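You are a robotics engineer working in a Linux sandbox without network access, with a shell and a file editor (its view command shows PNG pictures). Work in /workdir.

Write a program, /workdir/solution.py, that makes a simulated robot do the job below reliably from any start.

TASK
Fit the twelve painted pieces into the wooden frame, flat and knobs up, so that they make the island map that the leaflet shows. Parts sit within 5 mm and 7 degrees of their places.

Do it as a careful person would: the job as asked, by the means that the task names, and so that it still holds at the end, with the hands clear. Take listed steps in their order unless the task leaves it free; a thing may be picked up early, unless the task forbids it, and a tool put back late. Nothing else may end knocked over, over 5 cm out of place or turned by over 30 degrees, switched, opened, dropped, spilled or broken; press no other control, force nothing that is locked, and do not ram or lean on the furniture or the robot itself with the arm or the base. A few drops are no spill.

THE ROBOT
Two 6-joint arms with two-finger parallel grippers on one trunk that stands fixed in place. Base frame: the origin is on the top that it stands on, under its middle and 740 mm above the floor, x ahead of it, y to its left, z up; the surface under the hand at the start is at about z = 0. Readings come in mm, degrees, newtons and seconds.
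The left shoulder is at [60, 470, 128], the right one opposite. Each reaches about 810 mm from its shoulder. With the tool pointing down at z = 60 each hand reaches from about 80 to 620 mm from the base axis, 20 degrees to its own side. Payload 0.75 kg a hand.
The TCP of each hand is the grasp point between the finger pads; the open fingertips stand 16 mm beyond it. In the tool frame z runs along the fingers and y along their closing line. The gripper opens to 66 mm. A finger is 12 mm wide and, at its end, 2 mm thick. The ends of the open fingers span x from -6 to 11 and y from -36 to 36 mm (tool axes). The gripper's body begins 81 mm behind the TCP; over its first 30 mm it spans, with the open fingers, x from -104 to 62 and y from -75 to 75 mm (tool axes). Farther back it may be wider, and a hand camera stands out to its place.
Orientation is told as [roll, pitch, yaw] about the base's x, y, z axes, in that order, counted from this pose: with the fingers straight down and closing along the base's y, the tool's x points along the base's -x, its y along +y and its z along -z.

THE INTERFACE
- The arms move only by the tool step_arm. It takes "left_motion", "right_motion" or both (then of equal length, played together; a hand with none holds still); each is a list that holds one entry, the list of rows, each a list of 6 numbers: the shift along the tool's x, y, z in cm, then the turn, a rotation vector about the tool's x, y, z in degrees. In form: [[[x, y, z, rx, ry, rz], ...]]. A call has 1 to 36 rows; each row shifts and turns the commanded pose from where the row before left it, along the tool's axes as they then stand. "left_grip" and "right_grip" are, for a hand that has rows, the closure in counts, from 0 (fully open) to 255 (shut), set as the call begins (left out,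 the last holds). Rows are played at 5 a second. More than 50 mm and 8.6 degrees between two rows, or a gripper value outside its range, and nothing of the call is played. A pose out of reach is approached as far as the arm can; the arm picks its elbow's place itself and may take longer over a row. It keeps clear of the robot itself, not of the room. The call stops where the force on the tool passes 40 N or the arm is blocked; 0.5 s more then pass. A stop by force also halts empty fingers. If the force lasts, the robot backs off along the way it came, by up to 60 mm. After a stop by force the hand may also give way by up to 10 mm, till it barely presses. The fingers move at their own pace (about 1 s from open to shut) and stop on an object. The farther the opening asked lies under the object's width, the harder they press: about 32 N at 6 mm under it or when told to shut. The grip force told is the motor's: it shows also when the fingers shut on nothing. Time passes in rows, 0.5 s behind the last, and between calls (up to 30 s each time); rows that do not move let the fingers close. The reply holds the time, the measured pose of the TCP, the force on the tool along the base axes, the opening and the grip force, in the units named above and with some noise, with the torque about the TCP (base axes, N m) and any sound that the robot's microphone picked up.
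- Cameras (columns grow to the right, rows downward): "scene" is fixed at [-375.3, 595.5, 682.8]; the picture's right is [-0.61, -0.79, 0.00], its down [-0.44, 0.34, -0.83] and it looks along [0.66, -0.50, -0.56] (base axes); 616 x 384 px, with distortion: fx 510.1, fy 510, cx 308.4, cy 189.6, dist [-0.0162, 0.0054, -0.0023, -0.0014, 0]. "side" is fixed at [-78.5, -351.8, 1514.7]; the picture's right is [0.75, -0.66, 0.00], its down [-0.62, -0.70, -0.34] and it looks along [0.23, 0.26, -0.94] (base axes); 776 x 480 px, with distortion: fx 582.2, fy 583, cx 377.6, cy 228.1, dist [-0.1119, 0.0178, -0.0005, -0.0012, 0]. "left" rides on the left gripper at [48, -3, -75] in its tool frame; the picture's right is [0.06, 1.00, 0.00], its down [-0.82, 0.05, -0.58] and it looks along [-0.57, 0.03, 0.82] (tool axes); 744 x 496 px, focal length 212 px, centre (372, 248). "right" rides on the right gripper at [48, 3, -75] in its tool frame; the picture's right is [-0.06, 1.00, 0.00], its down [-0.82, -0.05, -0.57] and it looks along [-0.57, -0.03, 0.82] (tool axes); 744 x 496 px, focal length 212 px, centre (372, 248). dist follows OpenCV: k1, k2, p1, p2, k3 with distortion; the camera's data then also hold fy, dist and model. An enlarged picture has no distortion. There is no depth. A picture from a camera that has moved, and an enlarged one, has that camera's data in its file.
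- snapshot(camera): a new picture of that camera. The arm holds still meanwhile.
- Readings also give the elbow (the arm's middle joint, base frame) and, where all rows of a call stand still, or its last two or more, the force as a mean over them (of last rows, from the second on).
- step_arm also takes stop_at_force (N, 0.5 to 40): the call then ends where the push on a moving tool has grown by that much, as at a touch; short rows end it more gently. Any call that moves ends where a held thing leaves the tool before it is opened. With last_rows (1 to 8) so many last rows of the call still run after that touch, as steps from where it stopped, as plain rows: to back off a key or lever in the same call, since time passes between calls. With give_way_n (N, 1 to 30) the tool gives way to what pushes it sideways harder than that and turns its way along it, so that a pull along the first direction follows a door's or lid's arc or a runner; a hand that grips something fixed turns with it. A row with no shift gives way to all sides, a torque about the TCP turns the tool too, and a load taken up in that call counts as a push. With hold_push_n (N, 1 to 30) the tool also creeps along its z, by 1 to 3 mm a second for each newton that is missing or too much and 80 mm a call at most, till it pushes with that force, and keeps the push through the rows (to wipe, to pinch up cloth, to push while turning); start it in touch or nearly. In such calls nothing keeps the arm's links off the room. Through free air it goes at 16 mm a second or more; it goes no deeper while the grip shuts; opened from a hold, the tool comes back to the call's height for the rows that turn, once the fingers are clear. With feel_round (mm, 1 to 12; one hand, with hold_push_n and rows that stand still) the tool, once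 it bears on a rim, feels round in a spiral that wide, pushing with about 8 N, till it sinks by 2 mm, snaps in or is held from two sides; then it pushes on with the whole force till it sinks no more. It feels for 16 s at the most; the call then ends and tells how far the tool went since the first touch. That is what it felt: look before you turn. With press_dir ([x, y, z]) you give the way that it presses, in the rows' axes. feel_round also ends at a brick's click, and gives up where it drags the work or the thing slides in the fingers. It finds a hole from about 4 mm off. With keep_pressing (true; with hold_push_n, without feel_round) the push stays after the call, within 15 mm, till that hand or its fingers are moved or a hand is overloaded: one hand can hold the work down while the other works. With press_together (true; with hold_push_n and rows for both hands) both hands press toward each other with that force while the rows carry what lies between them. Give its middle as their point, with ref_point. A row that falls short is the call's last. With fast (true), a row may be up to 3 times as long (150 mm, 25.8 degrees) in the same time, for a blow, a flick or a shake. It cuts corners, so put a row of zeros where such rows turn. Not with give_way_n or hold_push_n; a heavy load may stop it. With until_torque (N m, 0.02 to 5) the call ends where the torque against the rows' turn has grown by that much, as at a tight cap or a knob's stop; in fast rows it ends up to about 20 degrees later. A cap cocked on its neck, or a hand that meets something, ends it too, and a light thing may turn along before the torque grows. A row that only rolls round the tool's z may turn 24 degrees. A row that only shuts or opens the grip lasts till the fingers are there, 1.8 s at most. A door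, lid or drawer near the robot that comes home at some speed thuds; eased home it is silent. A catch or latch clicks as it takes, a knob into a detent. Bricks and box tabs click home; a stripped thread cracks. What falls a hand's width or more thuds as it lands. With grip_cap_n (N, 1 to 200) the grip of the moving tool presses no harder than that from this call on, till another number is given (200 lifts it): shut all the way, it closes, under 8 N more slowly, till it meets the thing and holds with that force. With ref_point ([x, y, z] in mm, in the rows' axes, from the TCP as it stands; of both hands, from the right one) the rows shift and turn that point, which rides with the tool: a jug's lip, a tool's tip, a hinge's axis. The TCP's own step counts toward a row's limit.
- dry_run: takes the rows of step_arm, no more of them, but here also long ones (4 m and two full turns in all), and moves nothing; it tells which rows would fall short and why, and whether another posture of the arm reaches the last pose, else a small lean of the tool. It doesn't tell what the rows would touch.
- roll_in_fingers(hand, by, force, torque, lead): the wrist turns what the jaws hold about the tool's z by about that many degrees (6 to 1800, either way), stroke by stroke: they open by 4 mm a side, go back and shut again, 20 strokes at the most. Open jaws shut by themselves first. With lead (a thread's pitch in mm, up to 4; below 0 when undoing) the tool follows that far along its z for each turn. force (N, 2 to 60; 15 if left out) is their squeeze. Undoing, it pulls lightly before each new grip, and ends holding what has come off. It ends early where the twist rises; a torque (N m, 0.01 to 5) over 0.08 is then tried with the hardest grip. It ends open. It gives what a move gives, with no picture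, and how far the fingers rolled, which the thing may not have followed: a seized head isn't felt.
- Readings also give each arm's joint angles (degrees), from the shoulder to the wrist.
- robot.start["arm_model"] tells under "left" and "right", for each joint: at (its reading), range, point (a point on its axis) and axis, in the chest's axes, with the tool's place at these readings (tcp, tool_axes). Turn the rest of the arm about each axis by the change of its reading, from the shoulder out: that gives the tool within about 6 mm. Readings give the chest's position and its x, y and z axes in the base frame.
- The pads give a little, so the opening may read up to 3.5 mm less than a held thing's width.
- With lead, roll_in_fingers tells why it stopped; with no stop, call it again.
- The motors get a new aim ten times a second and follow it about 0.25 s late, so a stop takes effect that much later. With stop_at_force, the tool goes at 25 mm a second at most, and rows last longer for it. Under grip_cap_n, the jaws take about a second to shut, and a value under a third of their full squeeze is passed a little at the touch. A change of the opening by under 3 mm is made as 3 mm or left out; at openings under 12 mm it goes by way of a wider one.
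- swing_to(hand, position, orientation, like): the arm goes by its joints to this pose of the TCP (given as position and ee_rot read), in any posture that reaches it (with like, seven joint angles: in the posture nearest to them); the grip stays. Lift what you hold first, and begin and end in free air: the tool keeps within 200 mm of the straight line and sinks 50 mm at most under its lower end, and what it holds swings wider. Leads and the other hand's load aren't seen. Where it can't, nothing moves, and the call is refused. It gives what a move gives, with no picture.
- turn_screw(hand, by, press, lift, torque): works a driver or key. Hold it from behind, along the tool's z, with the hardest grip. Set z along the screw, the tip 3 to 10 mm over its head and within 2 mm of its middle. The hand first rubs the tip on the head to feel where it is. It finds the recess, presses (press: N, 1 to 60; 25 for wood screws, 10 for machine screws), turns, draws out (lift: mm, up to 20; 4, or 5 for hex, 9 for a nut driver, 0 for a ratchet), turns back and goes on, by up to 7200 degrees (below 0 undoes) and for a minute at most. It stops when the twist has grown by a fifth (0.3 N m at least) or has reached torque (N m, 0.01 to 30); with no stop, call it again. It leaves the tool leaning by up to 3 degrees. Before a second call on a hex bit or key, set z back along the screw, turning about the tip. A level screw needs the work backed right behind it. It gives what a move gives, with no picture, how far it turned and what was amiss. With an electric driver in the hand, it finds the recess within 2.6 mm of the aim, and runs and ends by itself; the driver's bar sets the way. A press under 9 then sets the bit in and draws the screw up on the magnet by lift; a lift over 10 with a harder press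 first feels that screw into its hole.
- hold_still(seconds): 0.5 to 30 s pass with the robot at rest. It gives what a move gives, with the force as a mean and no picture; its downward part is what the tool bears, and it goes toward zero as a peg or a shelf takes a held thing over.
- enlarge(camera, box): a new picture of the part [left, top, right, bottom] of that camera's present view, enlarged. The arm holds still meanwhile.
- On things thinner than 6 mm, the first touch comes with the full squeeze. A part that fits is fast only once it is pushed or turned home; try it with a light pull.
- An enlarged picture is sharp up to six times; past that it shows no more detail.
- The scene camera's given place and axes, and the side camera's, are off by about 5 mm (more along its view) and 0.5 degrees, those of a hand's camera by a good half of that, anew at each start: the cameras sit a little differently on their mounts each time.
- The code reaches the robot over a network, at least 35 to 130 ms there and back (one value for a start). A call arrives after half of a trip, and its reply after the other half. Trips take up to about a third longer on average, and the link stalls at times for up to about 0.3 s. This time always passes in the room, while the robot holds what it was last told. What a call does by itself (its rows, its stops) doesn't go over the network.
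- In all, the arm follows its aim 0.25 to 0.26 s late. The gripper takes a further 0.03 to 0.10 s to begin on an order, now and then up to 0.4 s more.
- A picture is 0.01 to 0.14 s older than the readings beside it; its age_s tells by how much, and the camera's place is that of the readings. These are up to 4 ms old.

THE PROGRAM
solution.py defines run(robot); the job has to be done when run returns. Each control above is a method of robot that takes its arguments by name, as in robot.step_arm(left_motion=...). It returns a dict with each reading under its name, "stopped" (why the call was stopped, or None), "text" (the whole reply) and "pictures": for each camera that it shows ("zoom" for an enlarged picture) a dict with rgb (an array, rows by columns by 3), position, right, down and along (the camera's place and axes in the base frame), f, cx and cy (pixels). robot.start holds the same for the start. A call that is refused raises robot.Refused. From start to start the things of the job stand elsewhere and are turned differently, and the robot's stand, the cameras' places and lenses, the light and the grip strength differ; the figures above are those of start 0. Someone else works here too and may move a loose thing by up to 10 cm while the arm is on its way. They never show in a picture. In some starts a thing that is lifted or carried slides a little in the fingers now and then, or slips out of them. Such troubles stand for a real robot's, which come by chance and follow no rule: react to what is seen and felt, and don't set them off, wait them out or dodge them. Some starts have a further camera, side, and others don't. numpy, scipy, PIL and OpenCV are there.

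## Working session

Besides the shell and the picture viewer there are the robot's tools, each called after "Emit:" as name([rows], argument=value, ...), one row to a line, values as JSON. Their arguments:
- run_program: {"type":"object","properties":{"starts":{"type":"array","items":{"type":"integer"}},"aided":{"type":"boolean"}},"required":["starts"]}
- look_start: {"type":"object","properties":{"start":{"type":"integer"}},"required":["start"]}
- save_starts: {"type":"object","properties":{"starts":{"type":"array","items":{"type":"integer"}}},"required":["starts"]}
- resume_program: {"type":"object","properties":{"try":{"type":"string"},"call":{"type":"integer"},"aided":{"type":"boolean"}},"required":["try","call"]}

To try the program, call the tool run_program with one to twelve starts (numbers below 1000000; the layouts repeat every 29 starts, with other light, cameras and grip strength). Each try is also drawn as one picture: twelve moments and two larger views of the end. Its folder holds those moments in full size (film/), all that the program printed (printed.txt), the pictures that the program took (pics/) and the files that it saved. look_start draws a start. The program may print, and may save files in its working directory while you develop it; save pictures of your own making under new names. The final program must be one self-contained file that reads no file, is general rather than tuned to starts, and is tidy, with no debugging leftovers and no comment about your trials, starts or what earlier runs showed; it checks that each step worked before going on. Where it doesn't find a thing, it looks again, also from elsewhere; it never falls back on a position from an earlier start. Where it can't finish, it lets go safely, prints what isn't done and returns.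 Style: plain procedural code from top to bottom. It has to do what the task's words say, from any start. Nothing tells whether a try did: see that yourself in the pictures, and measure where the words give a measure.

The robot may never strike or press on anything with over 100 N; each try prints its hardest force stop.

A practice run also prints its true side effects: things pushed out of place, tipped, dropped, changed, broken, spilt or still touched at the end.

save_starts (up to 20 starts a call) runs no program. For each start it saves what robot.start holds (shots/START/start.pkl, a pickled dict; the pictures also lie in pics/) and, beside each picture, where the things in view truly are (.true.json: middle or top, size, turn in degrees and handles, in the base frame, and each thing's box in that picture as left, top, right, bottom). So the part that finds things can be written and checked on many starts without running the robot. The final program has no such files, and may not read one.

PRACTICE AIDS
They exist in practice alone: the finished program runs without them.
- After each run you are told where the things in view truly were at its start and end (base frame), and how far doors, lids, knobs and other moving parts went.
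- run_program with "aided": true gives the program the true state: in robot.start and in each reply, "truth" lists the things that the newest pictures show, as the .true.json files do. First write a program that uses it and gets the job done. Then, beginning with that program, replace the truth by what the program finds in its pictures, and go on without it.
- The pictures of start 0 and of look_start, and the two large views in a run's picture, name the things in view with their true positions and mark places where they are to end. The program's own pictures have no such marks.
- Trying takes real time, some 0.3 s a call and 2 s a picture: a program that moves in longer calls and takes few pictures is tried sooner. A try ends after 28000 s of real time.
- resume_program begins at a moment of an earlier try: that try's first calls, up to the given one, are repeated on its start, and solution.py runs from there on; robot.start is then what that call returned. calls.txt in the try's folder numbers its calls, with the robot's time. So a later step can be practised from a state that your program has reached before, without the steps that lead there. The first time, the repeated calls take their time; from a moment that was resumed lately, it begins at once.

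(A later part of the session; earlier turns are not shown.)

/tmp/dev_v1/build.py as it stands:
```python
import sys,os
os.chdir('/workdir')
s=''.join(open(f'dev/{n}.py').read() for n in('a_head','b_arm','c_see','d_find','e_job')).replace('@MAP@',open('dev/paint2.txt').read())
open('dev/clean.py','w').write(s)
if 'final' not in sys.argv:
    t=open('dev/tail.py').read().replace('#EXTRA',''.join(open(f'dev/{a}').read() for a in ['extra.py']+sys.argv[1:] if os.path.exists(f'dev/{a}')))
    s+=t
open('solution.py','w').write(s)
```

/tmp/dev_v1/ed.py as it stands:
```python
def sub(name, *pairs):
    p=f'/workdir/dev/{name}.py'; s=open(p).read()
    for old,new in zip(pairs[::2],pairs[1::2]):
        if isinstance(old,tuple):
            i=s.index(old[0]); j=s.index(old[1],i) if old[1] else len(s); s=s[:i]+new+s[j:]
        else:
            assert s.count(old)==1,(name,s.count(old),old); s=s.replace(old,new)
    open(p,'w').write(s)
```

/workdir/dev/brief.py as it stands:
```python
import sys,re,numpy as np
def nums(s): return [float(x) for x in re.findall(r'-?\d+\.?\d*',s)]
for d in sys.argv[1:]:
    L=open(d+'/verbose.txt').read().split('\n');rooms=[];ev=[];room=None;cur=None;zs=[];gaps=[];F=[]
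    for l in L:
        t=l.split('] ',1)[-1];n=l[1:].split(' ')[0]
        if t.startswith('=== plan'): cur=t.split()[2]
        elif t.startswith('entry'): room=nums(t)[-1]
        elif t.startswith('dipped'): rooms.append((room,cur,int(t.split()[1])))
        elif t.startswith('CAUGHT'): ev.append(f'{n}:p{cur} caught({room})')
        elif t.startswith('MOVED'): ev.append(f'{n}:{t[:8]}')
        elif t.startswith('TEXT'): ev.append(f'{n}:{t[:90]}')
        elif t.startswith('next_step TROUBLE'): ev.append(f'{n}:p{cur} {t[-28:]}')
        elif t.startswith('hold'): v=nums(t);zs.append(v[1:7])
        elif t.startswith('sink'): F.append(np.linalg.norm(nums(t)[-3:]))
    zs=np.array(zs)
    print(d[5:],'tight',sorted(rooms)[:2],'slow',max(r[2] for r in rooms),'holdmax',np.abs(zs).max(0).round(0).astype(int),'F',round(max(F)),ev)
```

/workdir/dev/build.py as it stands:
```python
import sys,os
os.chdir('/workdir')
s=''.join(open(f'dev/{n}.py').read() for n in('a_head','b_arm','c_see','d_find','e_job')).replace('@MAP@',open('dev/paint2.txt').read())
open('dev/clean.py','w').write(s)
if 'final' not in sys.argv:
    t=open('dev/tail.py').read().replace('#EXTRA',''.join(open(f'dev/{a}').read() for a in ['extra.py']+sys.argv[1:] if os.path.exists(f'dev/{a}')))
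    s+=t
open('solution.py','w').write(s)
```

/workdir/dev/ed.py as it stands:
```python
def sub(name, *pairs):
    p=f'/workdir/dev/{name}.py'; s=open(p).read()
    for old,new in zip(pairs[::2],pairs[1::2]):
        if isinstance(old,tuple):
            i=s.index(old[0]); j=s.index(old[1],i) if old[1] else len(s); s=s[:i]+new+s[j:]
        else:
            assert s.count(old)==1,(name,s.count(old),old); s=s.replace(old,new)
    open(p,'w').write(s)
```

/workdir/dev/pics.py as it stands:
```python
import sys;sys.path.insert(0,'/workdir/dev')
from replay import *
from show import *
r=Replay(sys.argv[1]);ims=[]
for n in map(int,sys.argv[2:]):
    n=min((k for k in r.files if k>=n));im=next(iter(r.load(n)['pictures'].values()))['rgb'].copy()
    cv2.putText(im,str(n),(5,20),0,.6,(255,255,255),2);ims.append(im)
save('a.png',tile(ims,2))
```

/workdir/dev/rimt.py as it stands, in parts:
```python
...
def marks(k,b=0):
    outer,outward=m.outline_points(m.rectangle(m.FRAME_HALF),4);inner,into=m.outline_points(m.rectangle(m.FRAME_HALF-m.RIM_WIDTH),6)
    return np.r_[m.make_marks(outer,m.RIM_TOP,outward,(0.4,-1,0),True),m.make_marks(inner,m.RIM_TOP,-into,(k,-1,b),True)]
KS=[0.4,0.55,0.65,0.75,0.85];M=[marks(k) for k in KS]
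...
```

```bash
cd /workdir && sed -i 's/outward,(0.4,-1,0),True)/outward,(k,-1,0),True)/; s/^KS=.*;M=/KS=[0.4,0.5,0.55,0.6];M=/' dev/rimt.py && python3 dev/rimt.py
```

```text
    66 5 [0.54 0.84 0.85 0.86 0.01 4.32 4.33 4.34]
022_start51 near min [0.69 0.69 0.68 0.67] mean [0.93 0.94 0.94 0.94] far min [0.54 0.84 0.85 0.86] mean [0.94 0.96 0.97 0.97]
    66 5 [0.53 0.84 0.84 0.85 0.06 4.3  4.3  4.31]
026_start38 near min [0.65 0.66 0.68 0.69] mean [0.91 0.91 0.91 0.92] far min [0.53 0.84 0.84 0.85] mean [0.95 0.97 0.97 0.97]
    71 5 [0.53 0.84 0.85 0.86 0.02 3.75 3.76 3.78]
    87 5 [1.   1.   1.   0.85 0.   0.   0.   3.04]
026_start84 near min [0.61 0.61 0.61 0.61] mean [0.86 0.86 0.86 0.86] far min [0.53 0.69 0.69 0.7 ] mean [0.9  0.93 0.93 0.92]
    27 5 [0.95 0.95 0.95 0.99 0.   0.01 0.01 2.26]
    66 5 [0.49 0.84 0.85 0.86 0.06 2.49 2.5  2.51]
030_start100 near min [0.94 0.94 0.94 0.94] mean [0.97 0.97 0.97 0.97] far min [0.49 0.84 0.85 0.85] mean [0.94 0.96 0.97 0.97]
    61 5 [ 0.95  0.95  0.96  0.78  0.01  0.2   0.22 18.45]
030_start102 near min [0.8 0.8 0.8 0.8] mean [0.96 0.96 0.96 0.96] far min [0.82 0.83 0.84 0.78] mean [0.96 0.96 0.96 0.95]
    817 4 [0.41 0.77 0.79 0.82 0.   0.14 0.15 0.15]
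    22 5 [0.49 0.97 0.98 0.98 0.01 5.81 5.84 5.89]
    66 5 [0.51 0.79 0.81 0.83 0.01 2.34 2.34 2.34]
031_start103 near min [0.41 0.71 0.72 0.77] mean [0.9  0.93 0.93 0.93] far min [0.49 0.77 0.76 0.75] mean [0.87 0.92 0.92 0.92]
    66 5 [0.57 0.83 0.84 0.85 0.01 4.47 4.49 4.51]
031_start104 near min [0.95 0.95 0.95 0.95] mean [0.99 0.99 0.99 0.99] far min [0.57 0.83 0.84 0.85] mean [0.94 0.96 0.96 0.96]
    690 4 [0.38 0.88 0.88 0.9  0.02 4.35 4.36 4.37]
    669 4 [0.42 0.82 0.83 0.84 0.02 4.51 4.52 4.53]
    686 4 [0.47 0.74 0.75 0.76 0.   3.67 3.68 3.7 ]
    66 5 [0.55 0.86 0.87 0.88 0.01 4.47 4.49 4.5 ]
033_start1000 near min [0.38 0.74 0.75 0.76] mean [0.86 0.92 0.92 0.93] far min [0.55 0.83 0.82 0.82] mean [0.94 0.96 0.96 0.96]
```

```bash
cd /workdir && cat > /tmp/e.py <<'EOF'
import sys; sys.path.insert(0,'/workdir/dev')
from ed import sub
sub('a_head', '(0.4, -1, 0), True)', '(0.55, -1, 0), True)')
EOF
python3 /tmp/e.py; python3 dev/build.py; awk 'length>100{print FNR": "length}' dev/clean.py; grep -n "def rim_marks" -A4 dev/clean.py
```

```text
321:def rim_marks():
322-    outer, outward = outline_points(rectangle(FRAME_HALF), 4)
323-    inner, into_rim = outline_points(rectangle(FRAME_HALF - RIM_WIDTH), 6)
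324-    return make_marks(np.r_[outer, inner], RIM_TOP, np.r_[outward, -into_rim], (0.55, -1, 0), True)
325-
```

Emit:
run_program(starts=[1000,1012,1013,1014,1015,1016,1017,1018,1019,1020,1021,1022])

```text
start 1000: the program ran to its end; ended at 785 s after 929 calls; force stops 0; side effects: none; picture: runs/034_start1000/film.png
truly, at the start (base frame, mm): map piece middle [367.0, -251.0, 14.0], turned 71.0 degrees; map piece middle [172.0, 182.0, 14.0], turned -3.0 degrees; map piece middle [438.0, -335.0, 14.0], turned -8.0 degrees; map piece middle [416.0, 211.0, 14.0], turned -11.0 degrees; map piece middle [138.0, -243.0, 14.0], turned -120.0 degrees; map piece middle [292.0, 517.0, 14.0], turned -123.0 degrees; map piece middle [198.0, 290.0, 14.0], turned -78.0 degrees; map piece middle [402.0, -430.0, 14.0], turned -72.0 degrees; map piece middle [192.0, -90.0, 14.0], turned -150.0 degrees; map piece middle [480.0, 432.0, 14.0], turned -161.0 degrees; map piece middle [325.0, 267.0, 14.0], turned 0.0 degrees; map piece middle [208.0, -422.0, 14.0], turned 157.0 degrees
truly, at the end (base frame, mm): map piece middle [413.0, 71.0, 30.0], turned -90.0 degrees; map piece middle [408.0, 22.0, 30.0], turned -90.0 degrees; map piece middle [414.0, -29.0, 30.0], turned -90.0 degrees; map piece middle [408.0, -88.0, 30.0], turned -90.0 degrees; map piece middle [358.0, 72.0, 30.0], turned -90.0 degrees; map piece middle [351.0, 16.0, 30.0], turned -90.0 degrees; map piece middle [373.0, -43.0, 30.0], turned -90.0 degrees; map piece middle [352.0, -91.0, 30.0], turned -90.0 degrees; map piece middle [306.0, 66.0, 30.0], turned -90.0 degrees; map piece middle [301.0, 4.0, 30.0], turned -90.0 degrees; map piece middle [311.0, -40.0, 30.0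], turned -90.0 degrees; map piece middle [299.0, -87.0, 30.0], turned -90.0 degrees; model tree middle [277.0, 788.0, 22.0], turned -90.0 degrees; model tree middle [337.0, 788.0, 22.0], turned -90.0 degrees; model tree middle [397.0, 788.0, 22.0], turned -90.0 degrees; model tree middle [457.0, 788.0, 22.0], turned -90.0 degrees
All twelve pieces lie in place.

start 1012: the program ran to its end; ended at 891 s after 1007 calls; force stops 0; side effects: none; picture: runs/034_start1012/film.png
truly, at the start (base frame, mm): map piece middle [238.0, -477.0, 14.0], turned -176.0 degrees; map piece middle [100.0, 343.0, 14.0], turned -60.0 degrees; map piece middle [21.0, -274.0, 14.0], turned -72.0 degrees; map piece middle [193.0, 157.0, 14.0], turned -4.0 degrees; map piece middle [378.0, -368.0, 14.0], turned -54.0 degrees; map piece middle [245.0, 342.0, 14.0], turned 158.0 degrees; map piece middle [231.0, 240.0, 14.0], turned 1.0 degrees; map piece middle [388.0, -504.0, 14.0], turned -6.0 degrees; map piece middle [165.0, -335.0, 14.0], turned -67.0 degrees; map piece middle [406.0, 378.0, 14.0], turned -6.0 degrees; map piece middle [64.0, 230.0, 14.0], turned -156.0 degrees; map piece middle [260.0, -289.0, 14.0], turned 155.0 degrees; map puzzle leaflet middle [430.0, 24.0, 133.0], turned -88.0 degrees; puzzle frame middle [207.0, -60.0, 12.0], turned -90.0 degrees
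truly, at the end (base frame, mm): map piece middle [263.0, 21.0, 30.0], turned -90.0 degrees; map piece middle [258.0, -28.0, 30.0], turned -90.0 degrees; map piece middle [264.0, -79.0, 30.0], turned -90.0 degrees; map piece middle [258.0, -139.0, 30.0], turned -90.0 degrees; map piece middle [208.0, 22.0, 30.0], turned -90.0 degrees; map piece middle [201.0, -33.0, 30.0], turned -90.0 degrees; map piece middle [223.0, -93.0, 30.0], turned -90.0 degrees; map piece middle [200.0, -142.0, 30.0], turned -90.0 degrees; map piece middle [155.0, 16.0, 30.0], turned -90.0 degrees; map piece middle [151.0, -44.0, 30.0], turned -90.0 degrees; map piece middle [161.0, -90.0, 30.0], turned -90.0 degrees; map piece middle [149.0, -137.0, 30.0], turned -90.0 degrees; model tree middle [307.0, 738.0, 22.0], turned -90.0 degrees; model tree middle [247.0, 738.0, 22.0], turned -90.0 degrees; model tree middle [187.0, 738.0, 22.0], turned -90.0 degrees; model tree middle [127.0, 738.0, 22.0], turned -90.0 degrees
Trouble: piece 4 of row 1 does not go into its gap
All twelve pieces lie in place.

start 1013: the program ran to its end; ended at 2667 s after 3627 calls; force stops 0; side effects: none; picture: runs/034_start1013/film.png
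truly, at the start (base frame, mm): map piece middle [269.0, -415.0, 14.0], turned 155.0 degrees; map piece middle [233.0, 326.0, 14.0], turned -95.0 degrees; map piece middle [363.0, -312.0, 14.0], turned -125.0 degrees; map piece middle [575.0, 353.0, 14.0], turned 42.0 degrees; map piece middle [566.0, -364.0, 14.0], turned -38.0 degrees; map piece middle [127.0, 326.0, 14.0], turned -169.0 degrees; map piece middle [195.0, 147.0, 14.0], turned 10.0 degrees; map piece middle [511.0, -472.0, 14.0], turned -140.0 degrees; map piece middle [115.0, -7.0, 14.0], turned 2.0 degrees; map piece middle [468.0, 409.0, 14.0], turned 104.0 degrees; map piece middle [361.0, 169.0, 14.0], turned 37.0 degrees; map piece middle [220.0, -332.0, 14.0], turned 85.0 degrees; puzzle frame middle [307.0, -60.0, 12.0], turned -90.0 degrees; map puzzle leaflet middle [576.0, -60.0, 133.0], turned -90.0 degrees
truly, at the end (base frame, mm): map piece middle [363.0, 22.0, 30.0], turned -90.0 degrees; map piece middle [356.0, -26.0, 30.0], turned -90.0 degrees; map piece middle [364.0, -77.0, 30.0], turned -90.0 degrees; map piece middle [359.0, -138.0, 30.0], turned -90.0 degrees; map piece middle [305.0, 23.0, 30.0], turned -90.0 degrees; map piece middle [299.0, -31.0, 30.0], turned -90.0 degrees; map piece middle [324.0, -92.0, 30.0], turned -90.0 degrees; map piece middle [301.0, -142.0, 30.0], turned -90.0 degrees; map piece middle [255.0, 17.0, 30.0], turned -90.0 degrees; map piece middle [251.0, -44.0, 30.0], turned -90.0 degrees; map piece middle [261.0, -90.0, 30.0], turned -91.0 degrees; map piece middle [250.0, -137.0, 30.0], turned -90.0 degrees; model tree middle [287.0, 738.0, 22.0], turned -90.0 degrees; model tree middle [347.0, 738.0, 22.0], turned -90.0 degrees; model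 tree middle [227.0, 738.0, 22.0], turned -90.0 degrees; model tree middle [407.0, 738.0, 22.0], turned -90.0 degrees
Trouble: piece 2 of row 2 does not lie flat at its place
Not fitted: piece 3 of row 2

start 1014: the program ran to its end; ended at 858 s after 934 calls; force stops 0; side effects: none; picture: runs/034_start1014/film.png
truly, at the start (base frame, mm): map piece middle [288.0, -215.0, 14.0], turned 63.0 degrees; map piece middle [234.0, 360.0, 14.0], turned 69.0 degrees; map piece middle [36.0, -327.0, 14.0], turned -87.0 degrees; map piece middle [295.0, 226.0, 14.0], turned -5.0 degrees; map piece middle [509.0, -296.0, 14.0], turned 23.0 degrees; map piece middle [400.0, 417.0, 14.0], turned -57.0 degrees; map piece middle [160.0, 191.0, 14.0], turned -126.0 degrees; map piece middle [252.0, -474.0, 14.0], turned 6.0 degrees; map piece middle [286.0, -375.0, 14.0], turned -59.0 degrees; map piece middle [333.0, 530.0, 14.0], turned -180.0 degrees; map piece middle [439.0, 309.0, 14.0], turned 50.0 degrees; map piece middle [403.0, -387.0, 14.0], turned 44.0 degrees; model tree middle [357.0, 788.0, 22.0], turned -90.0 degrees; model tree middle [297.0, 788.0, 22.0], turned -90.0 degrees; model tree middle [237.0, 788.0, 22.0], turned -90.0 degrees; model tree middle [177.0, 788.0, 22.0], turned -90.0 degrees
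truly, at the end (base frame, mm): map piece middle [313.0, 71.0, 30.0], turned -90.0 degrees; map piece middle [308.0, 22.0, 30.0], turned -90.0 degrees; map piece middle [314.0, -29.0, 30.0], turned -90.0 degrees; map piece middle [308.0, -88.0, 30.0], turned -90.0 degrees; map piece middle [258.0, 72.0, 30.0], turned -90.0 degrees; map piece middle [250.0, 17.0, 30.0], turned -90.0 degrees; map piece middle [273.0, -42.0, 30.0], turned -90.0 degrees; map piece middle [252.0, -92.0, 30.0], turned -90.0 degrees; map piece middle [206.0, 67.0, 30.0], turned -90.0 degrees; map piece middle [201.0, 5.0, 30.0], turned -90.0 degrees; map piece middle [210.0, -40.0, 30.0], turned -90.0 degrees; map piece middle [199.0, -86.0, 30.0], turned -90.0 degrees; model tree middle [297.0, 788.0, 22.0], turned -90.0 degrees; model tree middle [357.0, 788.0, 22.0], turned -90.0 degrees; model tree middle [237.0, 788.0, 22.0], turned -90.0 degrees; model tree middle [177.0, 788.0, 22.0], turned -90.0 degrees
All twelve pieces lie in place.

start 1015: the program ran to its end; ended at 826 s after 964 calls; force stops 0; side effects: none; picture: runs/034_start1015/film.png
truly, at the start (base frame, mm): map piece middle [378.0, -249.0, 14.0], turned 56.0 degrees; map piece middle [213.0, 127.0, 14.0], turned -134.0 degrees; map piece middle [212.0, -441.0, 14.0], turned -15.0 degrees; map piece middle [389.0, 131.0, 14.0], turned 35.0 degrees; map piece middle [374.0, -400.0, 14.0], turned -146.0 degrees; map piece middle [200.0, 339.0, 14.0], turned 96.0 degrees; map piece middle [505.0, 339.0, 14.0], turned 92.0 degrees; map piece middle [391.0, -522.0, 14.0], turned -152.0 degrees; map piece middle [126.0, -212.0, 14.0], turned 90.0 degrees; map piece middle [153.0, 248.0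, 14.0], turned -76.0 degrees; map piece middle [398.0, 288.0, 14.0], turned -24.0 degrees; map piece middle [170.0, -320.0, 14.0], turned -142.0 degrees; puzzle frame middle [307.0, -60.0, 12.0], turned -90.0 degrees; map puzzle leaflet middle [564.0, -55.0, 133.0], turned -94.0 degrees
truly, at the end (base frame, mm): map piece middle [364.0, 22.0, 30.0], turned -90.0 degrees; map piece middle [358.0, -26.0, 30.0], turned -90.0 degrees; map piece middle [364.0, -77.0, 30.0], turned -90.0 degrees; map piece middle [359.0, -137.0, 30.0], turned -90.0 degrees; map piece middle [308.0, 24.0, 30.0], turned -90.0 degrees; map piece middle [301.0, -31.0, 30.0], turned -90.0 degrees; map piece middle [324.0, -92.0, 30.0], turned -90.0 degrees; map piece middle [302.0, -141.0, 30.0], turned -90.0 degrees; map piece middle [256.0, 18.0, 30.0], turned -90.0 degrees; map piece middle [251.0, -42.0, 30.0], turned -90.0 degrees; map piece middle [261.0, -89.0, 30.0], turned -91.0 degrees; map piece middle [250.0, -135.0, 30.0], turned -90.0 degrees; model tree middle [287.0, 738.0, 22.0], turned -90.0 degrees; model tree middle [347.0, 738.0, 22.0], turned -90.0 degrees; model tree middle [227.0, 738.0, 22.0], turned -90.0 degrees; model tree middle [407.0, 738.0, 22.0], turned -90.0 degrees
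All twelve pieces lie in place.

start 1016: the program ran to its end; ended at 913 s after 968 calls; force stops 0; side effects: none; picture: runs/034_start1016/film.png
truly, at the start (base frame, mm): map piece middle [474.0, -321.0, 14.0], turned -34.0 degrees; map piece middle [472.0, 253.0, 14.0], turned 128.0 degrees; map piece middle [198.0, -264.0, 14.0], turned -73.0 degrees; map piece middle [373.0, 151.0, 14.0], turned 24.0 degrees; map piece middle [247.0, -430.0, 14.0], turned 18.0 degrees; map piece middle [239.0, 267.0, 14.0], turned -66.0 degrees; map piece middle [149.0, 31.0, 14.0], turned 7.0 degrees; map piece middle [469.0, -573.0, 14.0], turned 64.0 degrees; map piece middle [366.0, -328.0, 14.0], turned 12.0 degrees; map piece middle [388.0, 371.0, 14.0], turned 56.0 degrees; map piece middle [601.0, 365.0, 14.0], turned -175.0 degrees; map piece middle [439.0, -419.0, 14.0], turned 164.0 degrees; puzzle frame middle [357.0, -60.0, 12.0], turned -90.0 degrees; map puzzle leaflet middle [602.0, -55.0, 133.0], turned -93.0 degrees
truly, at the end (base frame, mm): map piece middle [413.0, 21.0, 30.0], turned -90.0 degrees; map piece middle [408.0, -27.0, 30.0], turned -90.0 degrees; map piece middle [414.0, -78.0, 30.0], turned -90.0 degrees; map piece middle [408.0, -137.0, 30.0], turned -90.0 degrees; map piece middle [358.0, 23.0, 30.0], turned -90.0 degrees; map piece middle [350.0, -32.0, 30.0], turned -90.0 degrees; map piece middle [373.0, -92.0, 30.0], turned -90.0 degrees; map piece middle [351.0, -141.0, 30.0], turned -90.0 degrees; map piece middle [306.0, 17.0, 30.0], turned -90.0 degrees; map piece middle [301.0, -44.0, 30.0], turned -90.0 degrees; map piece middle [310.0, -91.0, 30.0], turned -91.0 degrees; map piece middle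 [299.0, -137.0, 30.0], turned -90.0 degrees; model tree middle [337.0, 738.0, 22.0], turned -90.0 degrees; model tree middle [277.0, 738.0, 22.0], turned -90.0 degrees; model tree middle [397.0, 738.0, 22.0], turned -90.0 degrees; model tree middle [457.0, 738.0, 22.0], turned -90.0 degrees
Trouble: the frame is not where it was
All twelve pieces lie in place.

start 1017: the program ran to its end; ended at 838 s after 943 calls; force stops 0; side effects: none; picture: runs/034_start1017/film.png
truly, at the start (base frame, mm): map piece middle [411.0, -218.0, 14.0], turned -87.0 degrees; map piece middle [336.0, 299.0, 14.0], turned 146.0 degrees; map piece middle [390.0, -402.0, 14.0], turned -154.0 degrees; map piece middle [382.0, 202.0, 14.0], turned -8.0 degrees; map piece middle [232.0, -498.0, 14.0], turned 124.0 degrees; map piece middle [433.0, 500.0, 14.0], turned -42.0 degrees; map piece middle [153.0, 142.0, 14.0], turned 100.0 degrees; map piece middle [254.0, -285.0, 14.0], turned 0.0 degrees; map piece middle [84.0, -166.0, 14.0], turned -91.0 degrees; map piece middle [308.0, 411.0, 14.0], turned 144.0 degrees; map piece middle [485.0, 303.0, 14.0], turned -92.0 degrees; map piece middle [449.0, -506.0, 14.0], turned 107.0 degrees; puzzle frame middle [307.0, -10.0, 12.0], turned -90.0 degrees; map puzzle leaflet middle [579.0, -42.0, 133.0], turned -89.0 degrees
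truly, at the end (base frame, mm): map piece middle [363.0, 71.0, 30.0], turned -90.0 degrees; map piece middle [358.0, 22.0, 30.0], turned -90.0 degrees; map piece middle [364.0, -29.0, 30.0], turned -90.0 degrees; map piece middle [358.0, -88.0, 30.0], turned -90.0 degrees; map piece middle [308.0, 73.0, 30.0], turned -90.0 degrees; map piece middle [301.0, 17.0, 30.0], turned -90.0 degrees; map piece middle [323.0, -43.0, 30.0], turned -90.0 degrees; map piece middle [302.0, -92.0, 30.0], turned -90.0 degrees; map piece middle [255.0, 66.0, 30.0], turned -90.0 degrees; map piece middle [251.0, 5.0, 30.0], turned -90.0 degrees; map piece middle [261.0, -40.0, 30.0], turned -90.0 degrees; map piece middle [249.0, -87.0, 30.0], turned -90.0 degrees; model tree middle [287.0, 788.0, 22.0], turned -90.0 degrees; model tree middle [347.0, 788.0, 22.0], turned -90.0 degrees; model tree middle [227.0, 788.0, 22.0], turned -90.0 degrees; model tree middle [407.0, 788.0, 22.0], turned -90.0 degrees
All twelve pieces lie in place.

start 1018: the program ran to its end; ended at 897 s after 948 calls; force stops 0; side effects: none; picture: runs/034_start1018/film.png
truly, at the start (base frame, mm): map piece middle [366.0, -344.0, 14.0], turned 84.0 degrees; map piece middle [271.0, 204.0, 14.0], turned -118.0 degrees; map piece middle [248.0, -319.0, 14.0], turned -133.0 degrees; map piece middle [424.0, 126.0, 14.0], turned -105.0 degrees; map piece middle [495.0, -369.0, 14.0], turned 16.0 degrees; map piece middle [183.0, 344.0, 14.0], turned -32.0 degrees; map piece middle [162.0, -10.0, 14.0], turned -2.0 degrees; map piece middle [474.0, -502.0, 14.0], turned 165.0 degrees; map piece middle [406.0, -242.0, 14.0], turned 77.0 degrees; map piece middle [523.0,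 408.0, 14.0], turned -91.0 degrees; map piece middle [417.0, 262.0, 14.0], turned -41.0 degrees; map piece middle [350.0, -534.0, 14.0], turned 91.0 degrees; puzzle frame middle [357.0, -60.0, 12.0], turned -90.0 degrees; map puzzle leaflet middle [584.0, -50.0, 133.0], turned -90.0 degrees
truly, at the end (base frame, mm): map piece middle [413.0, 21.0, 30.0], turned -90.0 degrees; map piece middle [408.0, -27.0, 30.0], turned -90.0 degrees; map piece middle [414.0, -78.0, 30.0], turned -90.0 degrees; map piece middle [409.0, -138.0, 30.0], turned -90.0 degrees; map piece middle [358.0, 23.0, 30.0], turned -90.0 degrees; map piece middle [351.0, -32.0, 30.0], turned -90.0 degrees; map piece middle [374.0, -92.0, 30.0], turned -90.0 degrees; map piece middle [352.0, -142.0, 30.0], turned -90.0 degrees; map piece middle [306.0, 15.0, 30.0], turned -90.0 degrees; map piece middle [301.0, -45.0, 30.0], turned -90.0 degrees; map piece middle [311.0, -90.0, 30.0], turned -90.0 degrees; map piece middle [300.0, -137.0, 30.0], turned -90.0 degrees; model tree middle [337.0, 738.0, 22.0], turned -90.0 degrees; model tree middle [277.0, 738.0, 22.0], turned -90.0 degrees; model tree middle [397.0, 738.0, 22.0], turned -90.0 degrees; model tree middle [457.0, 738.0, 22.0], turned -90.0 degrees
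All twelve pieces lie in place.

start 1019: the program ran to its end; ended at 845 s after 978 calls; force stops 0; side effects: none; picture: runs/034_start1019/film.png
truly, at the start (base frame, mm): map piece middle [513.0, -474.0, 14.0], turned -130.0 degrees; map piece middle [163.0, 310.0, 14.0], turned -173.0 degrees; map piece middle [237.0, -474.0, 14.0], turned 44.0 degrees; map piece middle [441.0, 240.0, 14.0], turned -160.0 degrees; map piece middle [80.0, -195.0, 14.0], turned 71.0 degrees; map piece middle [254.0, 474.0, 14.0], turned -166.0 degrees; map piece middle [211.0, 200.0, 14.0], turned -17.0 degrees; map piece middle [457.0, -289.0, 14.0], turned -102.0 degrees; map piece middle [176.0, -147.0, 14.0], turned 7.0 degrees; map piece middle [628.0, 344.0, 14.0], turned 178.0 degrees; map piece middle [363.0, 423.0, 14.0], turned -149.0 degrees; map piece middle [313.0, -223.0, 14.0], turned 176.0 degrees; puzzle frame middle [357.0, -10.0, 12.0], turned -90.0 degrees; map puzzle leaflet middle [623.0, 4.0, 133.0], turned -92.0 degrees
truly, at the end (base frame, mm): map piece middle [413.0, 71.0, 30.0], turned -90.0 degrees; map piece middle [408.0, 22.0, 30.0], turned -90.0 degrees; map piece middle [414.0, -29.0, 30.0], turned -90.0 degrees; map piece middle [408.0, -89.0, 30.0], turned -90.0 degrees; map piece middle [358.0, 72.0, 30.0], turned -90.0 degrees; map piece middle [350.0, 17.0, 30.0], turned -90.0 degrees; map piece middle [373.0, -43.0, 30.0], turned -90.0 degrees; map piece middle [350.0, -92.0, 30.0], turned -90.0 degrees; map piece middle [305.0, 66.0, 30.0], turned -90.0 degrees; map piece middle [301.0, 6.0, 30.0], turned -90.0 degrees; map piece middle [310.0, -40.0, 30.0], turned -90.0 degrees; map piece middle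 [299.0, -87.0, 30.0], turned -90.0 degrees; model tree middle [337.0, 788.0, 22.0], turned -90.0 degrees; model tree middle [277.0, 788.0, 22.0], turned -90.0 degrees; model tree middle [397.0, 788.0, 22.0], turned -90.0 degrees; model tree middle [457.0, 788.0, 22.0], turned -90.0 degrees
All twelve pieces lie in place.

start 1020: the program ran to its end; ended at 1010 s after 1092 calls; force stops 0; side effects: none; picture: runs/034_start1020/film.png
truly, at the start (base frame, mm): map piece middle [301.0, -210.0, 14.0], turned 110.0 degrees; map piece middle [107.0, 255.0, 14.0], turned 76.0 degrees; map piece middle [59.0, -314.0, 14.0], turned -81.0 degrees; map piece middle [311.0, 203.0, 14.0], turned -1.0 degrees; map piece middle [158.0, -237.0, 14.0], turned -86.0 degrees; map piece middle [240.0, 376.0, 14.0], turned -136.0 degrees; map piece middle [209.0, 249.0, 14.0], turned -81.0 degrees; map piece middle [448.0, -478.0, 14.0], turned -126.0 degrees; map piece middle [94.0, 74.0, 14.0], turned 74.0 degrees; map piece middle [433.0, 431.0, 14.0], turned -144.0 degrees; map piece middle [483.0, 298.0, 14.0], turned -91.0 degrees; map piece middle [328.0, -336.0, 14.0], turned -130.0 degrees
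truly, at the end (base frame, mm): map piece middle [313.0, 71.0, 30.0], turned -90.0 degrees; map piece middle [308.0, 22.0, 30.0], turned -90.0 degrees; map piece middle [314.0, -29.0, 30.0], turned -90.0 degrees; map piece middle [308.0, -88.0, 30.0], turned -90.0 degrees; map piece middle [258.0, 73.0, 30.0], turned -90.0 degrees; map piece middle [251.0, 17.0, 30.0], turned -90.0 degrees; map piece middle [273.0, -43.0, 30.0], turned -90.0 degrees; map piece middle [252.0, -92.0, 30.0], turned -90.0 degrees; map piece middle [205.0, 66.0, 30.0], turned -90.0 degrees; map piece middle [201.0, 5.0, 30.0], turned -90.0 degrees; map piece middle [210.0, -41.0, 30.0], turned -90.0 degrees; map piece middle [199.0, -87.0, 30.0], turned -90.0 degrees; model tree middle [297.0, 788.0, 22.0], turned -90.0 degrees; model tree middle [357.0, 788.0, 22.0], turned -90.0 degrees; model tree middle [177.0, 788.0, 22.0], turned -90.0 degrees
Trouble: piece 2 of row 3 is not held by its knob
All twelve pieces lie in place.

start 1021: the program ran to its end; ended at 10216 s after 4059 calls; force stops 0; side effects: none; picture: runs/034_start1021/film.png
truly, at the start (base frame, mm): map piece middle [545.0, -292.0, 14.0], turned -42.0 degrees; map piece middle [98.0, 58.0, 14.0], turned 91.0 degrees; map piece middle [379.0, -340.0, 14.0], turned 132.0 degrees; map piece middle [445.0, 313.0, 14.0], turned -62.0 degrees; map piece middle [374.0, -211.0, 14.0], turned -19.0 degrees; map piece middle [197.0, 493.0, 14.0], turned 166.0 degrees; map piece middle [430.0, 204.0, 14.0], turned -98.0 degrees; map piece middle [380.0, -470.0, 14.0], turned 83.0 degrees; map piece middle [266.0, -407.0, 14.0], turned 91.0 degrees; map piece middle [262.0, 347.0, 14.0],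 turned 121.0 degrees; map piece middle [513.0, 470.0, 14.0], turned 126.0 degrees; map piece middle [185.0, -166.0, 14.0], turned -90.0 degrees; puzzle frame middle [357.0, -10.0, 12.0], turned -90.0 degrees; map puzzle leaflet middle [598.0, -5.0, 133.0], turned -88.0 degrees
truly, at the end (base frame, mm): map piece middle [413.0, 68.0, 30.0], turned -90.0 degrees; map piece middle [71.0, -12.0, 14.0], turned 91.0 degrees; map piece middle [379.0, -340.0, 14.0], turned 132.0 degrees; map piece middle [445.0, 313.0, 14.0], turned -62.0 degrees; map piece middle [374.0, -211.0, 14.0], turned -19.0 degrees; map piece middle [197.0, 493.0, 14.0], turned 166.0 degrees; map piece middle [430.0, 204.0, 14.0], turned -98.0 degrees; map piece middle [380.0, -470.0, 14.0], turned 83.0 degrees; map piece middle [266.0, -407.0, 14.0], turned 91.0 degrees; map piece middle [262.0, 347.0, 14.0], turned 121.0 degrees; map piece middle [513.0, 470.0, 14.0], turned 126.0 degrees; map piece middle [185.0, -166.0, 14.0], turned -90.0 degrees; model tree middle [337.0, 788.0, 22.0], turned -90.0 degrees; model tree middle [277.0, 788.0, 22.0], turned -90.0 degrees; model tree middle [397.0, 788.0, 22.0], turned -90.0 degrees; model tree middle [457.0, 788.0, 22.0], turned -90.0 degrees
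Not fitted: piece 2 of row 1, piece 3 of row 1, piece 4 of row 1, piece 1 of row 2, piece 2 of row 2, piece 3 of row 2, piece 4 of row 2, piece 1 of row 3, piece 2 of row 3, piece 4 of row 3, piece 3 of row 3

start 1022: the program ran to its end; ended at 861 s after 951 calls; force stops 0; side effects: none; picture: runs/034_start1022/film.png
truly, at the start (base frame, mm): map piece middle [163.0, -333.0, 14.0], turned -167.0 degrees; map piece middle [169.0, 88.0, 14.0], turned -10.0 degrees; map piece middle [272.0, -376.0, 14.0], turned -50.0 degrees; map piece middle [380.0, 145.0, 14.0], turned -11.0 degrees; map piece middle [151.0, -146.0, 14.0], turned 98.0 degrees; map piece middle [432.0, 241.0, 14.0], turned 178.0 degrees; map piece middle [175.0, -50.0, 14.0], turned -75.0 degrees; map piece middle [362.0, -463.0, 14.0], turned -5.0 degrees; map piece middle [341.0, -267.0, 14.0], turned -151.0 degrees; map piece middle [335.0, 322.0, 14.0], turned 12.0 degrees; map piece middle [594.0, 355.0, 14.0], turned -105.0 degrees; map piece middle [611.0, -355.0, 14.0], turned -136.0 degrees; puzzle frame middle [357.0, -60.0, 12.0], turned -90.0 degrees; map puzzle leaflet middle [621.0, -54.0, 133.0], turned -93.0 degrees
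truly, at the end (base frame, mm): map piece middle [413.0, 21.0, 30.0], turned -90.0 degrees; map piece middle [408.0, -27.0, 30.0], turned -90.0 degrees; map piece middle [414.0, -78.0, 30.0], turned -90.0 degrees; map piece middle [408.0, -138.0, 30.0], turned -90.0 degrees; map piece middle [358.0, 23.0, 30.0], turned -90.0 degrees; map piece middle [351.0, -32.0, 30.0], turned -90.0 degrees; map piece middle [373.0, -92.0, 30.0], turned -90.0 degrees; map piece middle [352.0, -141.0, 30.0], turned -90.0 degrees; map piece middle [305.0, 17.0, 30.0], turned -90.0 degrees; map piece middle [301.0, -44.0, 30.0], turned -90.0 degrees; map piece middle [311.0, -90.0, 30.0], turned -90.0 degrees; map piece middle [299.0, -135.0, 30.0], turned -91.0 degrees; model tree middle [337.0, 738.0, 22.0], turned -90.0 degrees; model tree middle [397.0, 738.0, 22.0], turned -90.0 degrees; model tree middle [457.0, 738.0, 22.0], turned -90.0 degrees; castle tower middle [367.0, 800.0, 21.0], turned -90.0 degrees
All twelve pieces lie in place.
```

```bash
cd /workdir; python3 dev/brief.py runs/034_* | cut -c1-420; echo; grep -n "=== plan" runs/034_start1013/verbose.txt | awk '{printf "%s:%s%s%s ", $1,$5,$7,$8}' | cut -c1-900; echo; grep -n "lies_home . False\|lies_home .. False" runs/034_start1013/verbose.txt | cut -c1-120 | head -12
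```

```text
034_start1000 tight [(0.63, '10', 22), (1.01, '6', 30)] slow 30 holdmax [1 0 2 1 2 0] F 10 ['339:MOVED 3 ']
034_start1012 tight [(0.55, '10', 81), (1.3, '11', 13)] slow 81 holdmax [ 3  1  2  7 31  7] F 15 ['356:p3 caught(2.32)', '374:p3 caught(2.32)', '391:p3 caught(2.32)', '408:p3 caught(2.32)', '408:p3 w 1 does not go into its gap']
034_start1013 tight [(-0.08, '8', 80), (0.7, '10', 31)] slow 80 holdmax [2 1 3 3 4 4] F 13 ['533:p5 es not lie flat at its place', '739:p8 caught(-0.48)']
034_start1014 tight [(0.88, '10', 23), (1.07, '8', 19)] slow 23 holdmax [2 0 3 1 2 2] F 10 []
034_start1015 tight [(0.72, '8', 38), (1.36, '10', 18)] slow 38 holdmax [1 0 3 1 2 1] F 10 []
034_start1016 tight [(1.11, '8', 14), (1.12, '10', 21)] slow 21 holdmax [1 0 2 1 1 1] F 13 ['191:MOVED 1 ', '629:p8 he frame is not where it was']
034_start1017 tight [(0.85, '10', 15), (0.92, '8', 45)] slow 45 holdmax [2 0 3 2 2 3] F 10 []
034_start1018 tight [(-0.33, '8', 51), (0.23, '10', 25)] slow 51 holdmax [3 0 3 1 1 1] F 12 []
034_start1019 tight [(0.52, '8', 90), (1.32, '10', 19)] slow 90 holdmax [2 1 2 2 2 1] F 10 []
034_start1020 tight [(0.26, '10', 76), (0.53, '6', 80)] slow 80 holdmax [1 0 5 2 1 1] F 8 ['770:p9 ow 3 is not held by its knob']
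034_start1021 tight [(2.52, '0', 10)] slow 10 holdmax [1 0 2 1 1 1] F 8 ['235:MOVED 1 ', '295:MOVED 1 ', '352:MOVED 1 ', '409:MOVED 1 ', '466:MOVED 1 ', '523:MOVED 1 ', '580:MOVED 1 ', '637:MOVED 1 ', '694:MOVED 1 ', '751:MOVED 1 ', '808:MOVED 1 ', '865:MOVED 1 ', '922:MOVED 1 ', '979:MOVED 1 ', '1036:MOVED 1 ', '1093:MOVED 1 ', '1150:MOVED 1 ', '1207:MOVED 1 ', '1264:MOVED 1 ', '1321:MOVED 1 ', '1378:MOVED 1 ', '143
034_start1022 tight [(0.78, '10', 24), (0.81, '8', 34)] slow 34 holdmax [2 0 3 1 1 1] F 15 []

85:[144:0(150,24) 121:[191:1(40,0) 133:[221:1(130,12) 168:[270:2(80,0) 204:[319:3(-110,0) 216:[349:3(40,0) 251:[399:4(180,12) 287:[457:5(100,0) 299:[488:5(-170,0) 342:[548:5(150,0) 377:[598:6(50,24) 413:[647:7(40,0) 449:[696:8(-50,0) 521:[831:9(-120,-12) 582:[941:11(-80,0) 618:[990:10(-160,0) 630:[1025:10(-80,0) 719:[1134:6(90,0) 802:[1230:6(90,0) 885:[1330:6(90,0) 968:[1422:6(90,0) 1051:[1522:6(90,0) 1134:[1616:6(90,0) 1217:[1712:6(90,0) 1312:[1822:6(90,0) 1395:[1919:6(90,0) 1478:[2014:6(90,0) 1561:[2108:6(90,0) 1644:[2202:6(90,0) 1727:[2293:6(90,0) 1810:[2389:6(90,0) 1893:[2486:6(90,0) 1976:[2580:6(90,0) 2059:[2673:6(90,0) 2142:[2765:6(90,0) 2225:[2862:6(90,0) 2308:[2958:6(90,0) 2391:[3054:6(90,0) 2474:[3152:6(90,0) 2557:[3246:6(90,0) 2640:[3343:6(90,0) 2723:[3437:6(90,0) 2806:[3535:6(90,0) 

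705:[1124 912s] lies_home 6 False [-0.55  2.11  3.91 -0.3   2.92] packed [-0.8  2.2]
788:[1220 968s] lies_home 6 False [-1.06  2.01  3.89 -0.3   2.86] packed [-0.8  2.2]
871:[1320 1023s] lies_home 6 False [-1.24  1.97  3.86 -0.31  2.83] packed [-0.8  2.2]
954:[1412 1074s] lies_home 6 False [-0.76  2.08  3.92 -0.3   2.85] packed [-0.8  2.2]
1037:[1512 1129s] lies_home 6 False [-1.18  2.04  4.   -0.31  2.88] packed [-0.8  2.2]
1120:[1606 1185s] lies_home 6 False [-0.37  2.1   3.96 -0.77  2.89] packed [-0.8  2.2]
1203:[1702 1239s] lies_home 6 False [-1.04  2.03  3.93 -0.47  2.92] packed [-0.8  2.2]
1298:[1812 1299s] lies_home 6 False [-0.47  2.15  3.91 -0.51  2.81] packed [-0.8  2.2]
1381:[1909 1350s] lies_home 6 False [-0.5   2.27  3.96 -0.33  2.89] packed [-0.8  2.2]
1464:[2004 1403s] lies_home 6 False [-0.79  2.29  3.87 -0.32  2.89] packed [-0.8  2.2]
1547:[2098 1458s] lies_home 6 False [-0.82  2.27  3.88 -0.32  2.93] packed [-0.8  2.2]
1630:[2192 1512s] lies_home 6 False [-0.7   2.4   3.81 -0.26  2.87] packed [-0.8  2.2]
```

```bash
cd /workdir && grep -n "=== plan 1" -A32 runs/034_start1021/verbose.txt | cut -c1-190 | head -60
```

```text
137:[230 283s] === plan 1 left (60, 12) bend 56 None
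138-[235 288s]   fit_piece 1 (array([98.12, 57.56,  1.85, 91.06,  0.12]), 0, 0.0)
139-[235 288s]   fit_piece 1 (array([98.12, 57.56,  1.85, 91.06,  0.12]), 0, 0.0)
140-[235 288s] fit_loose 1 None
141-[235 289s]   fit_piece 6 (array([  71.46,   36.83,   -0.03, -111.89,    0.  ]), 3, 0.04)
142-[235 289s]   fit_piece 6 (array([  70.79,   36.03,   -0.67, -112.32,    2.06]), 3, 0.04)
143-[235 289s] fit_loose 6 None
144-[235 289s] MOVED 1 None
145-[240 294s] cands 1
146-[241 295s]   fit_piece 1 (array([ 70.91, -13.58,   0.55,  91.04,   0.05]), 83, 0.66)
147-[241 295s]   fit_piece 1 (array([ 70.94, -13.69,   0.48,  90.95,   0.76]), 84, 0.67)
148-[241 295s] fit_loose 1 None
149-[241 303s]   fit_piece 1 (array([ 74.49, -14.09,   4.66,  92.27,  22.42]), 71, 0.57)
150-[241 303s] fit_fallen 1 9 (array([ 74.49, -14.09,   4.66,  92.27,  22.42]), 71, 0.57)
151-[242 307s]   fit_piece 1 (array([ 70.65, -14.03,  -4.  ,  88.85,  18.49]), 87, 0.7)
152-[242 307s] fit_fallen 1 1 (array([ 70.65, -14.03,  -4.  ,  88.85,  18.49]), 87, 0.7)
153-[248 312s] cands 1
154-[249 313s]   fit_piece 1 (array([ 71.04, -13.31,   1.03,  91.17,   0.11]), 84, 0.67)
155-[249 313s]   fit_piece 1 (array([ 71.52, -15.11,  -1.  ,  86.84,  29.87]), 85, 0.68)
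156-[249 313s] fit_loose 1 None
157-[249 326s]   fit_piece 1 (array([70.02, -8.03, 14.28, 92.01, 10.31]), 69, 0.55)
158-[249 326s] fit_fallen 1 9 (array([70.02, -8.03, 14.28, 92.01, 10.31]), 69, 0.55)
159-[250 330s]   fit_piece 1 (array([ 72.31, -14.24,   3.34,  85.69,  36.06]), 89, 0.71)
160-[250 330s] fit_fallen 1 1 (array([ 72.31, -14.24,   3.34,  85.69,  36.06]), 89, 0.71)
161-[256 334s] cands 1
162-[257 336s]   fit_piece 1 (array([ 70.62, -13.59,   0.44,  91.11,   0.12]), 84, 0.67)
163-[257 336s]   fit_piece 1 (array([ 70.58, -14.2 ,  -0.38,  91.1 ,   0.74]), 84, 0.67)
164-[257 336s] fit_loose 1 None
165-[257 350s]   fit_piece 1 (array([78.39, -6.96, 15.43, 92.63, 22.85]), 55, 0.44)
166-[257 350s] fit_fallen 1 9 (array([78.39, -6.96, 15.43, 92.63, 22.85]), 55, 0.44)
167-[258 355s]   fit_piece 1 (array([ 70.25, -13.57,  -3.03,  91.27,   1.5 ]), 85, 0.68)
168-[258 355s] fit_fallen 1 1 (array([ 70.25, -13.57,  -3.03,  91.27,   1.5 ]), 85, 0.68)
169-[264 360s] cands 1
--
207:[290 440s] === plan 1 left (-100, -24) bend 64 None
208-[295 443s]   fit_piece 1 (array([ 70.7 , -13.34,   0.5 ,  90.93,   0.05]), 85, 0.68)
209-[295 443s]   fit_piece 1 (array([ 70.78, -13.36,   0.61,  90.92,   0.63]), 85, 0.68)
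210-[295 443s] fit_loose 1 None
211-[295 444s]   fit_piece 1 (array([ 70.7 , -13.33,   0.37,  90.96,   0.03]), 85, 0.68)
212-[295 444s]   fit_piece 1 (array([ 70.79, -13.37,   0.63,  90.92,   0.7 ]), 85, 0.68)
213-[295 444s] fit_loose 1 None
214-[295 444s] MOVED 1 None
215-[299 448s] cands 0
216-[299 461s]   fit_piece 1 (array([ 85.92,  12.51,   6.75, -18.22,  34.92]), 8, 0.06)
217-[299 461s] fit_fallen 1 9 (array([ 85.92,  12.51,   6.75, -18.22,  34.92]), 8, 0.06)
218-[300 466s]   fit_piece 1 (array([ 93.99,  15.4 ,   3.41, -56.15,  37.94]), 44, 0.35)
219-[300 466s] fit_fallen 1 1 (array([ 93.99,  15.4 ,   3.41, -56.15,  37.94]), 44, 0.35)
220-[306 471s] cands 0
221-[306 485s]   fit_piece 1 (array([ 77.65, -20.9 ,  12.2 , -43.76,  32.54]), 6, 0.05)
222-[306 485s] fit_fallen 1 9 (array([ 77.65, -20.9 ,  12.2 , -43.76,  32.54]), 6, 0.05)
223-[307 489s]   fit_piece 1 (array([ 64.76, -20.87,  10.83,  34.57,  21.05]), 23, 0.18)
224-[307 489s] fit_fallen 1 1 (array([ 64.76, -20.87,  10.83,  34.57,  21.05]), 23, 0.18)
225-[313 494s] cands 1
226-[314 496s]   fit_piece 1 (array([ 70.73, -13.48,   0.55,  91.05,   0.14]), 84, 0.67)
227-[314 496s]   fit_piece 1 (array([ 70.83, -19.23,  -6.58,  91.32,   4.61]), 85, 0.68)
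228-[314 496s] fit_loose 1 None
229-[314 508s]   fit_piece 1 (array([73.27,  5.73, 21.3 , 88.75, 17.5 ]), 48, 0.38)
230-[314 508s] fit_fallen 1 9 (array([73.27,  5.73, 21.3 , 88.75, 17.5 ]), 48, 0.38)
231-[315 513s]   fit_piece 1 (array([ 69.84, -12.02,  -3.34,  91.04,   1.12]), 83, 0.66)
232-[315 513s] fit_fallen 1 1 (array([ 69.84, -12.02,  -3.34,  91.04,   1.12]), 83, 0.66)
```

```bash
cd /workdir && python3 dev/pics.py runs/034_start1021 240 241 294 295 && cp view/a.png view/b.png && python3 dev/pics.py runs/034_start1013 1123 1124 1126 1127; sed -n 690,712p runs/034_start1013/verbose.txt | cut -c1-130
```

```text
[1108 904s] seats [(0, [-1.0, 1.0, -0.0]), (1, [-1.8, 0.9, 0.0]), (2, [-2.7, 1.0, -0.0]), (3, [0.4, 1.0, 0.1]), (4, [-1.0, 1.0, 0.
[1111 905s] tray [305.23 -60.15  -0.09 -90.     0.02]
[1111 905s]   fit_piece 9 (array([245.41, -41.51,  16.05, -90.27,   0.25]), 235, 1.0)
[1111 905s] lies_home 9 True [-1.08 -0.53  0.16 -0.26  0.25] packed [ 0.3 -0.9]
[1111 905s] seats [(0, [-1.0, 1.0, 0.0]), (1, [-1.7, 0.8, -0.1]), (2, [-2.7, 1.0, -0.0]), (3, [0.4, 0.9, 0.1]), (4, [-1.0, 1.0, 0.
[1118 910s] tray [304.71 -60.16  -0.15 -89.92   0.15]
[1118 910s]   fit_piece 2 (array([365.28, -78.36,  16.6 , -90.06,   0.43]), 357, 0.99)
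[1118 910s] lies_home 2 True [-2.46  0.59  0.6  -0.14  0.29] packed [-1.6  0.9]
[1118 910s] seats [(0, [-1.0, 1.0, 0.0]), (1, [-1.8, 0.6, -0.1]), (2, [-2.6, 0.7, -0.1]), (3, [0.3, 0.7, -0.1]), (4, [-0.9, 0.8, 0
[1121 911s] tray [305.01 -60.23  -0.19 -89.93   0.17]
[1121 911s]   fit_piece 3 (array([ 357.74, -140.81,   16.82,  -90.04,    0.65]), 409, 0.99)
[1121 911s] lies_home 3 True [ 0.26  0.42  0.77 -0.1   0.48] packed [0.9 0.9]
[1121 911s] seats [(0, [-1.1, 0.9, -0.0]), (1, [-1.9, 0.5, 0.0]), (2, [-2.7, 0.8, -0.2]), (3, [0.3, 0.4, -0.1]), (4, [-1.0, 0.7, 0
[1124 912s] tray [305.02 -60.26  -0.34 -89.93   0.11]
[1124 912s]   fit_piece 6 (array([319.97, -93.34,  19.63, -90.24,   3.03]), 279, 0.97)
[1124 912s] lies_home 6 False [-0.55  2.11  3.91 -0.3   2.92] packed [-0.8  2.2]
[1124 912s] seats [(0, [-1.1, 0.9, -0.0]), (1, [-1.9, 0.6, -0.1]), (2, [-2.7, 0.7, -0.1]), (3, [0.3, 0.6, -0.1]), (4, [-1.0, 0.7, 
[1127 914s] tray [304.98 -60.25  -0.32 -90.     0.14]
[1127 914s]   fit_piece 7 (array([ 297.24, -146.19,   15.93,  -89.84,    1.96]), 288, 0.99)
[1127 914s] lies_home 7 True [0.82 0.22 0.21 0.16 1.88] packed [0.9 1.8]
[1127 914s] seats [(0, [-1.1, 0.8, 0.0]), (1, [-1.9, 0.6, -0.1]), (2, [-2.7, 0.7, -0.2]), (3, [0.3, 0.6, 0.0]), (4, [-1.0, 0.6, 0.
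[1130 915s] tray [305.02 -60.22  -0.39 -90.02   0.15]
[1130 916s]   fit_piece 11 (array([ 244.34, -140.77,   15.8 ,  -90.46,    1.34]), 240, 0.99)
```

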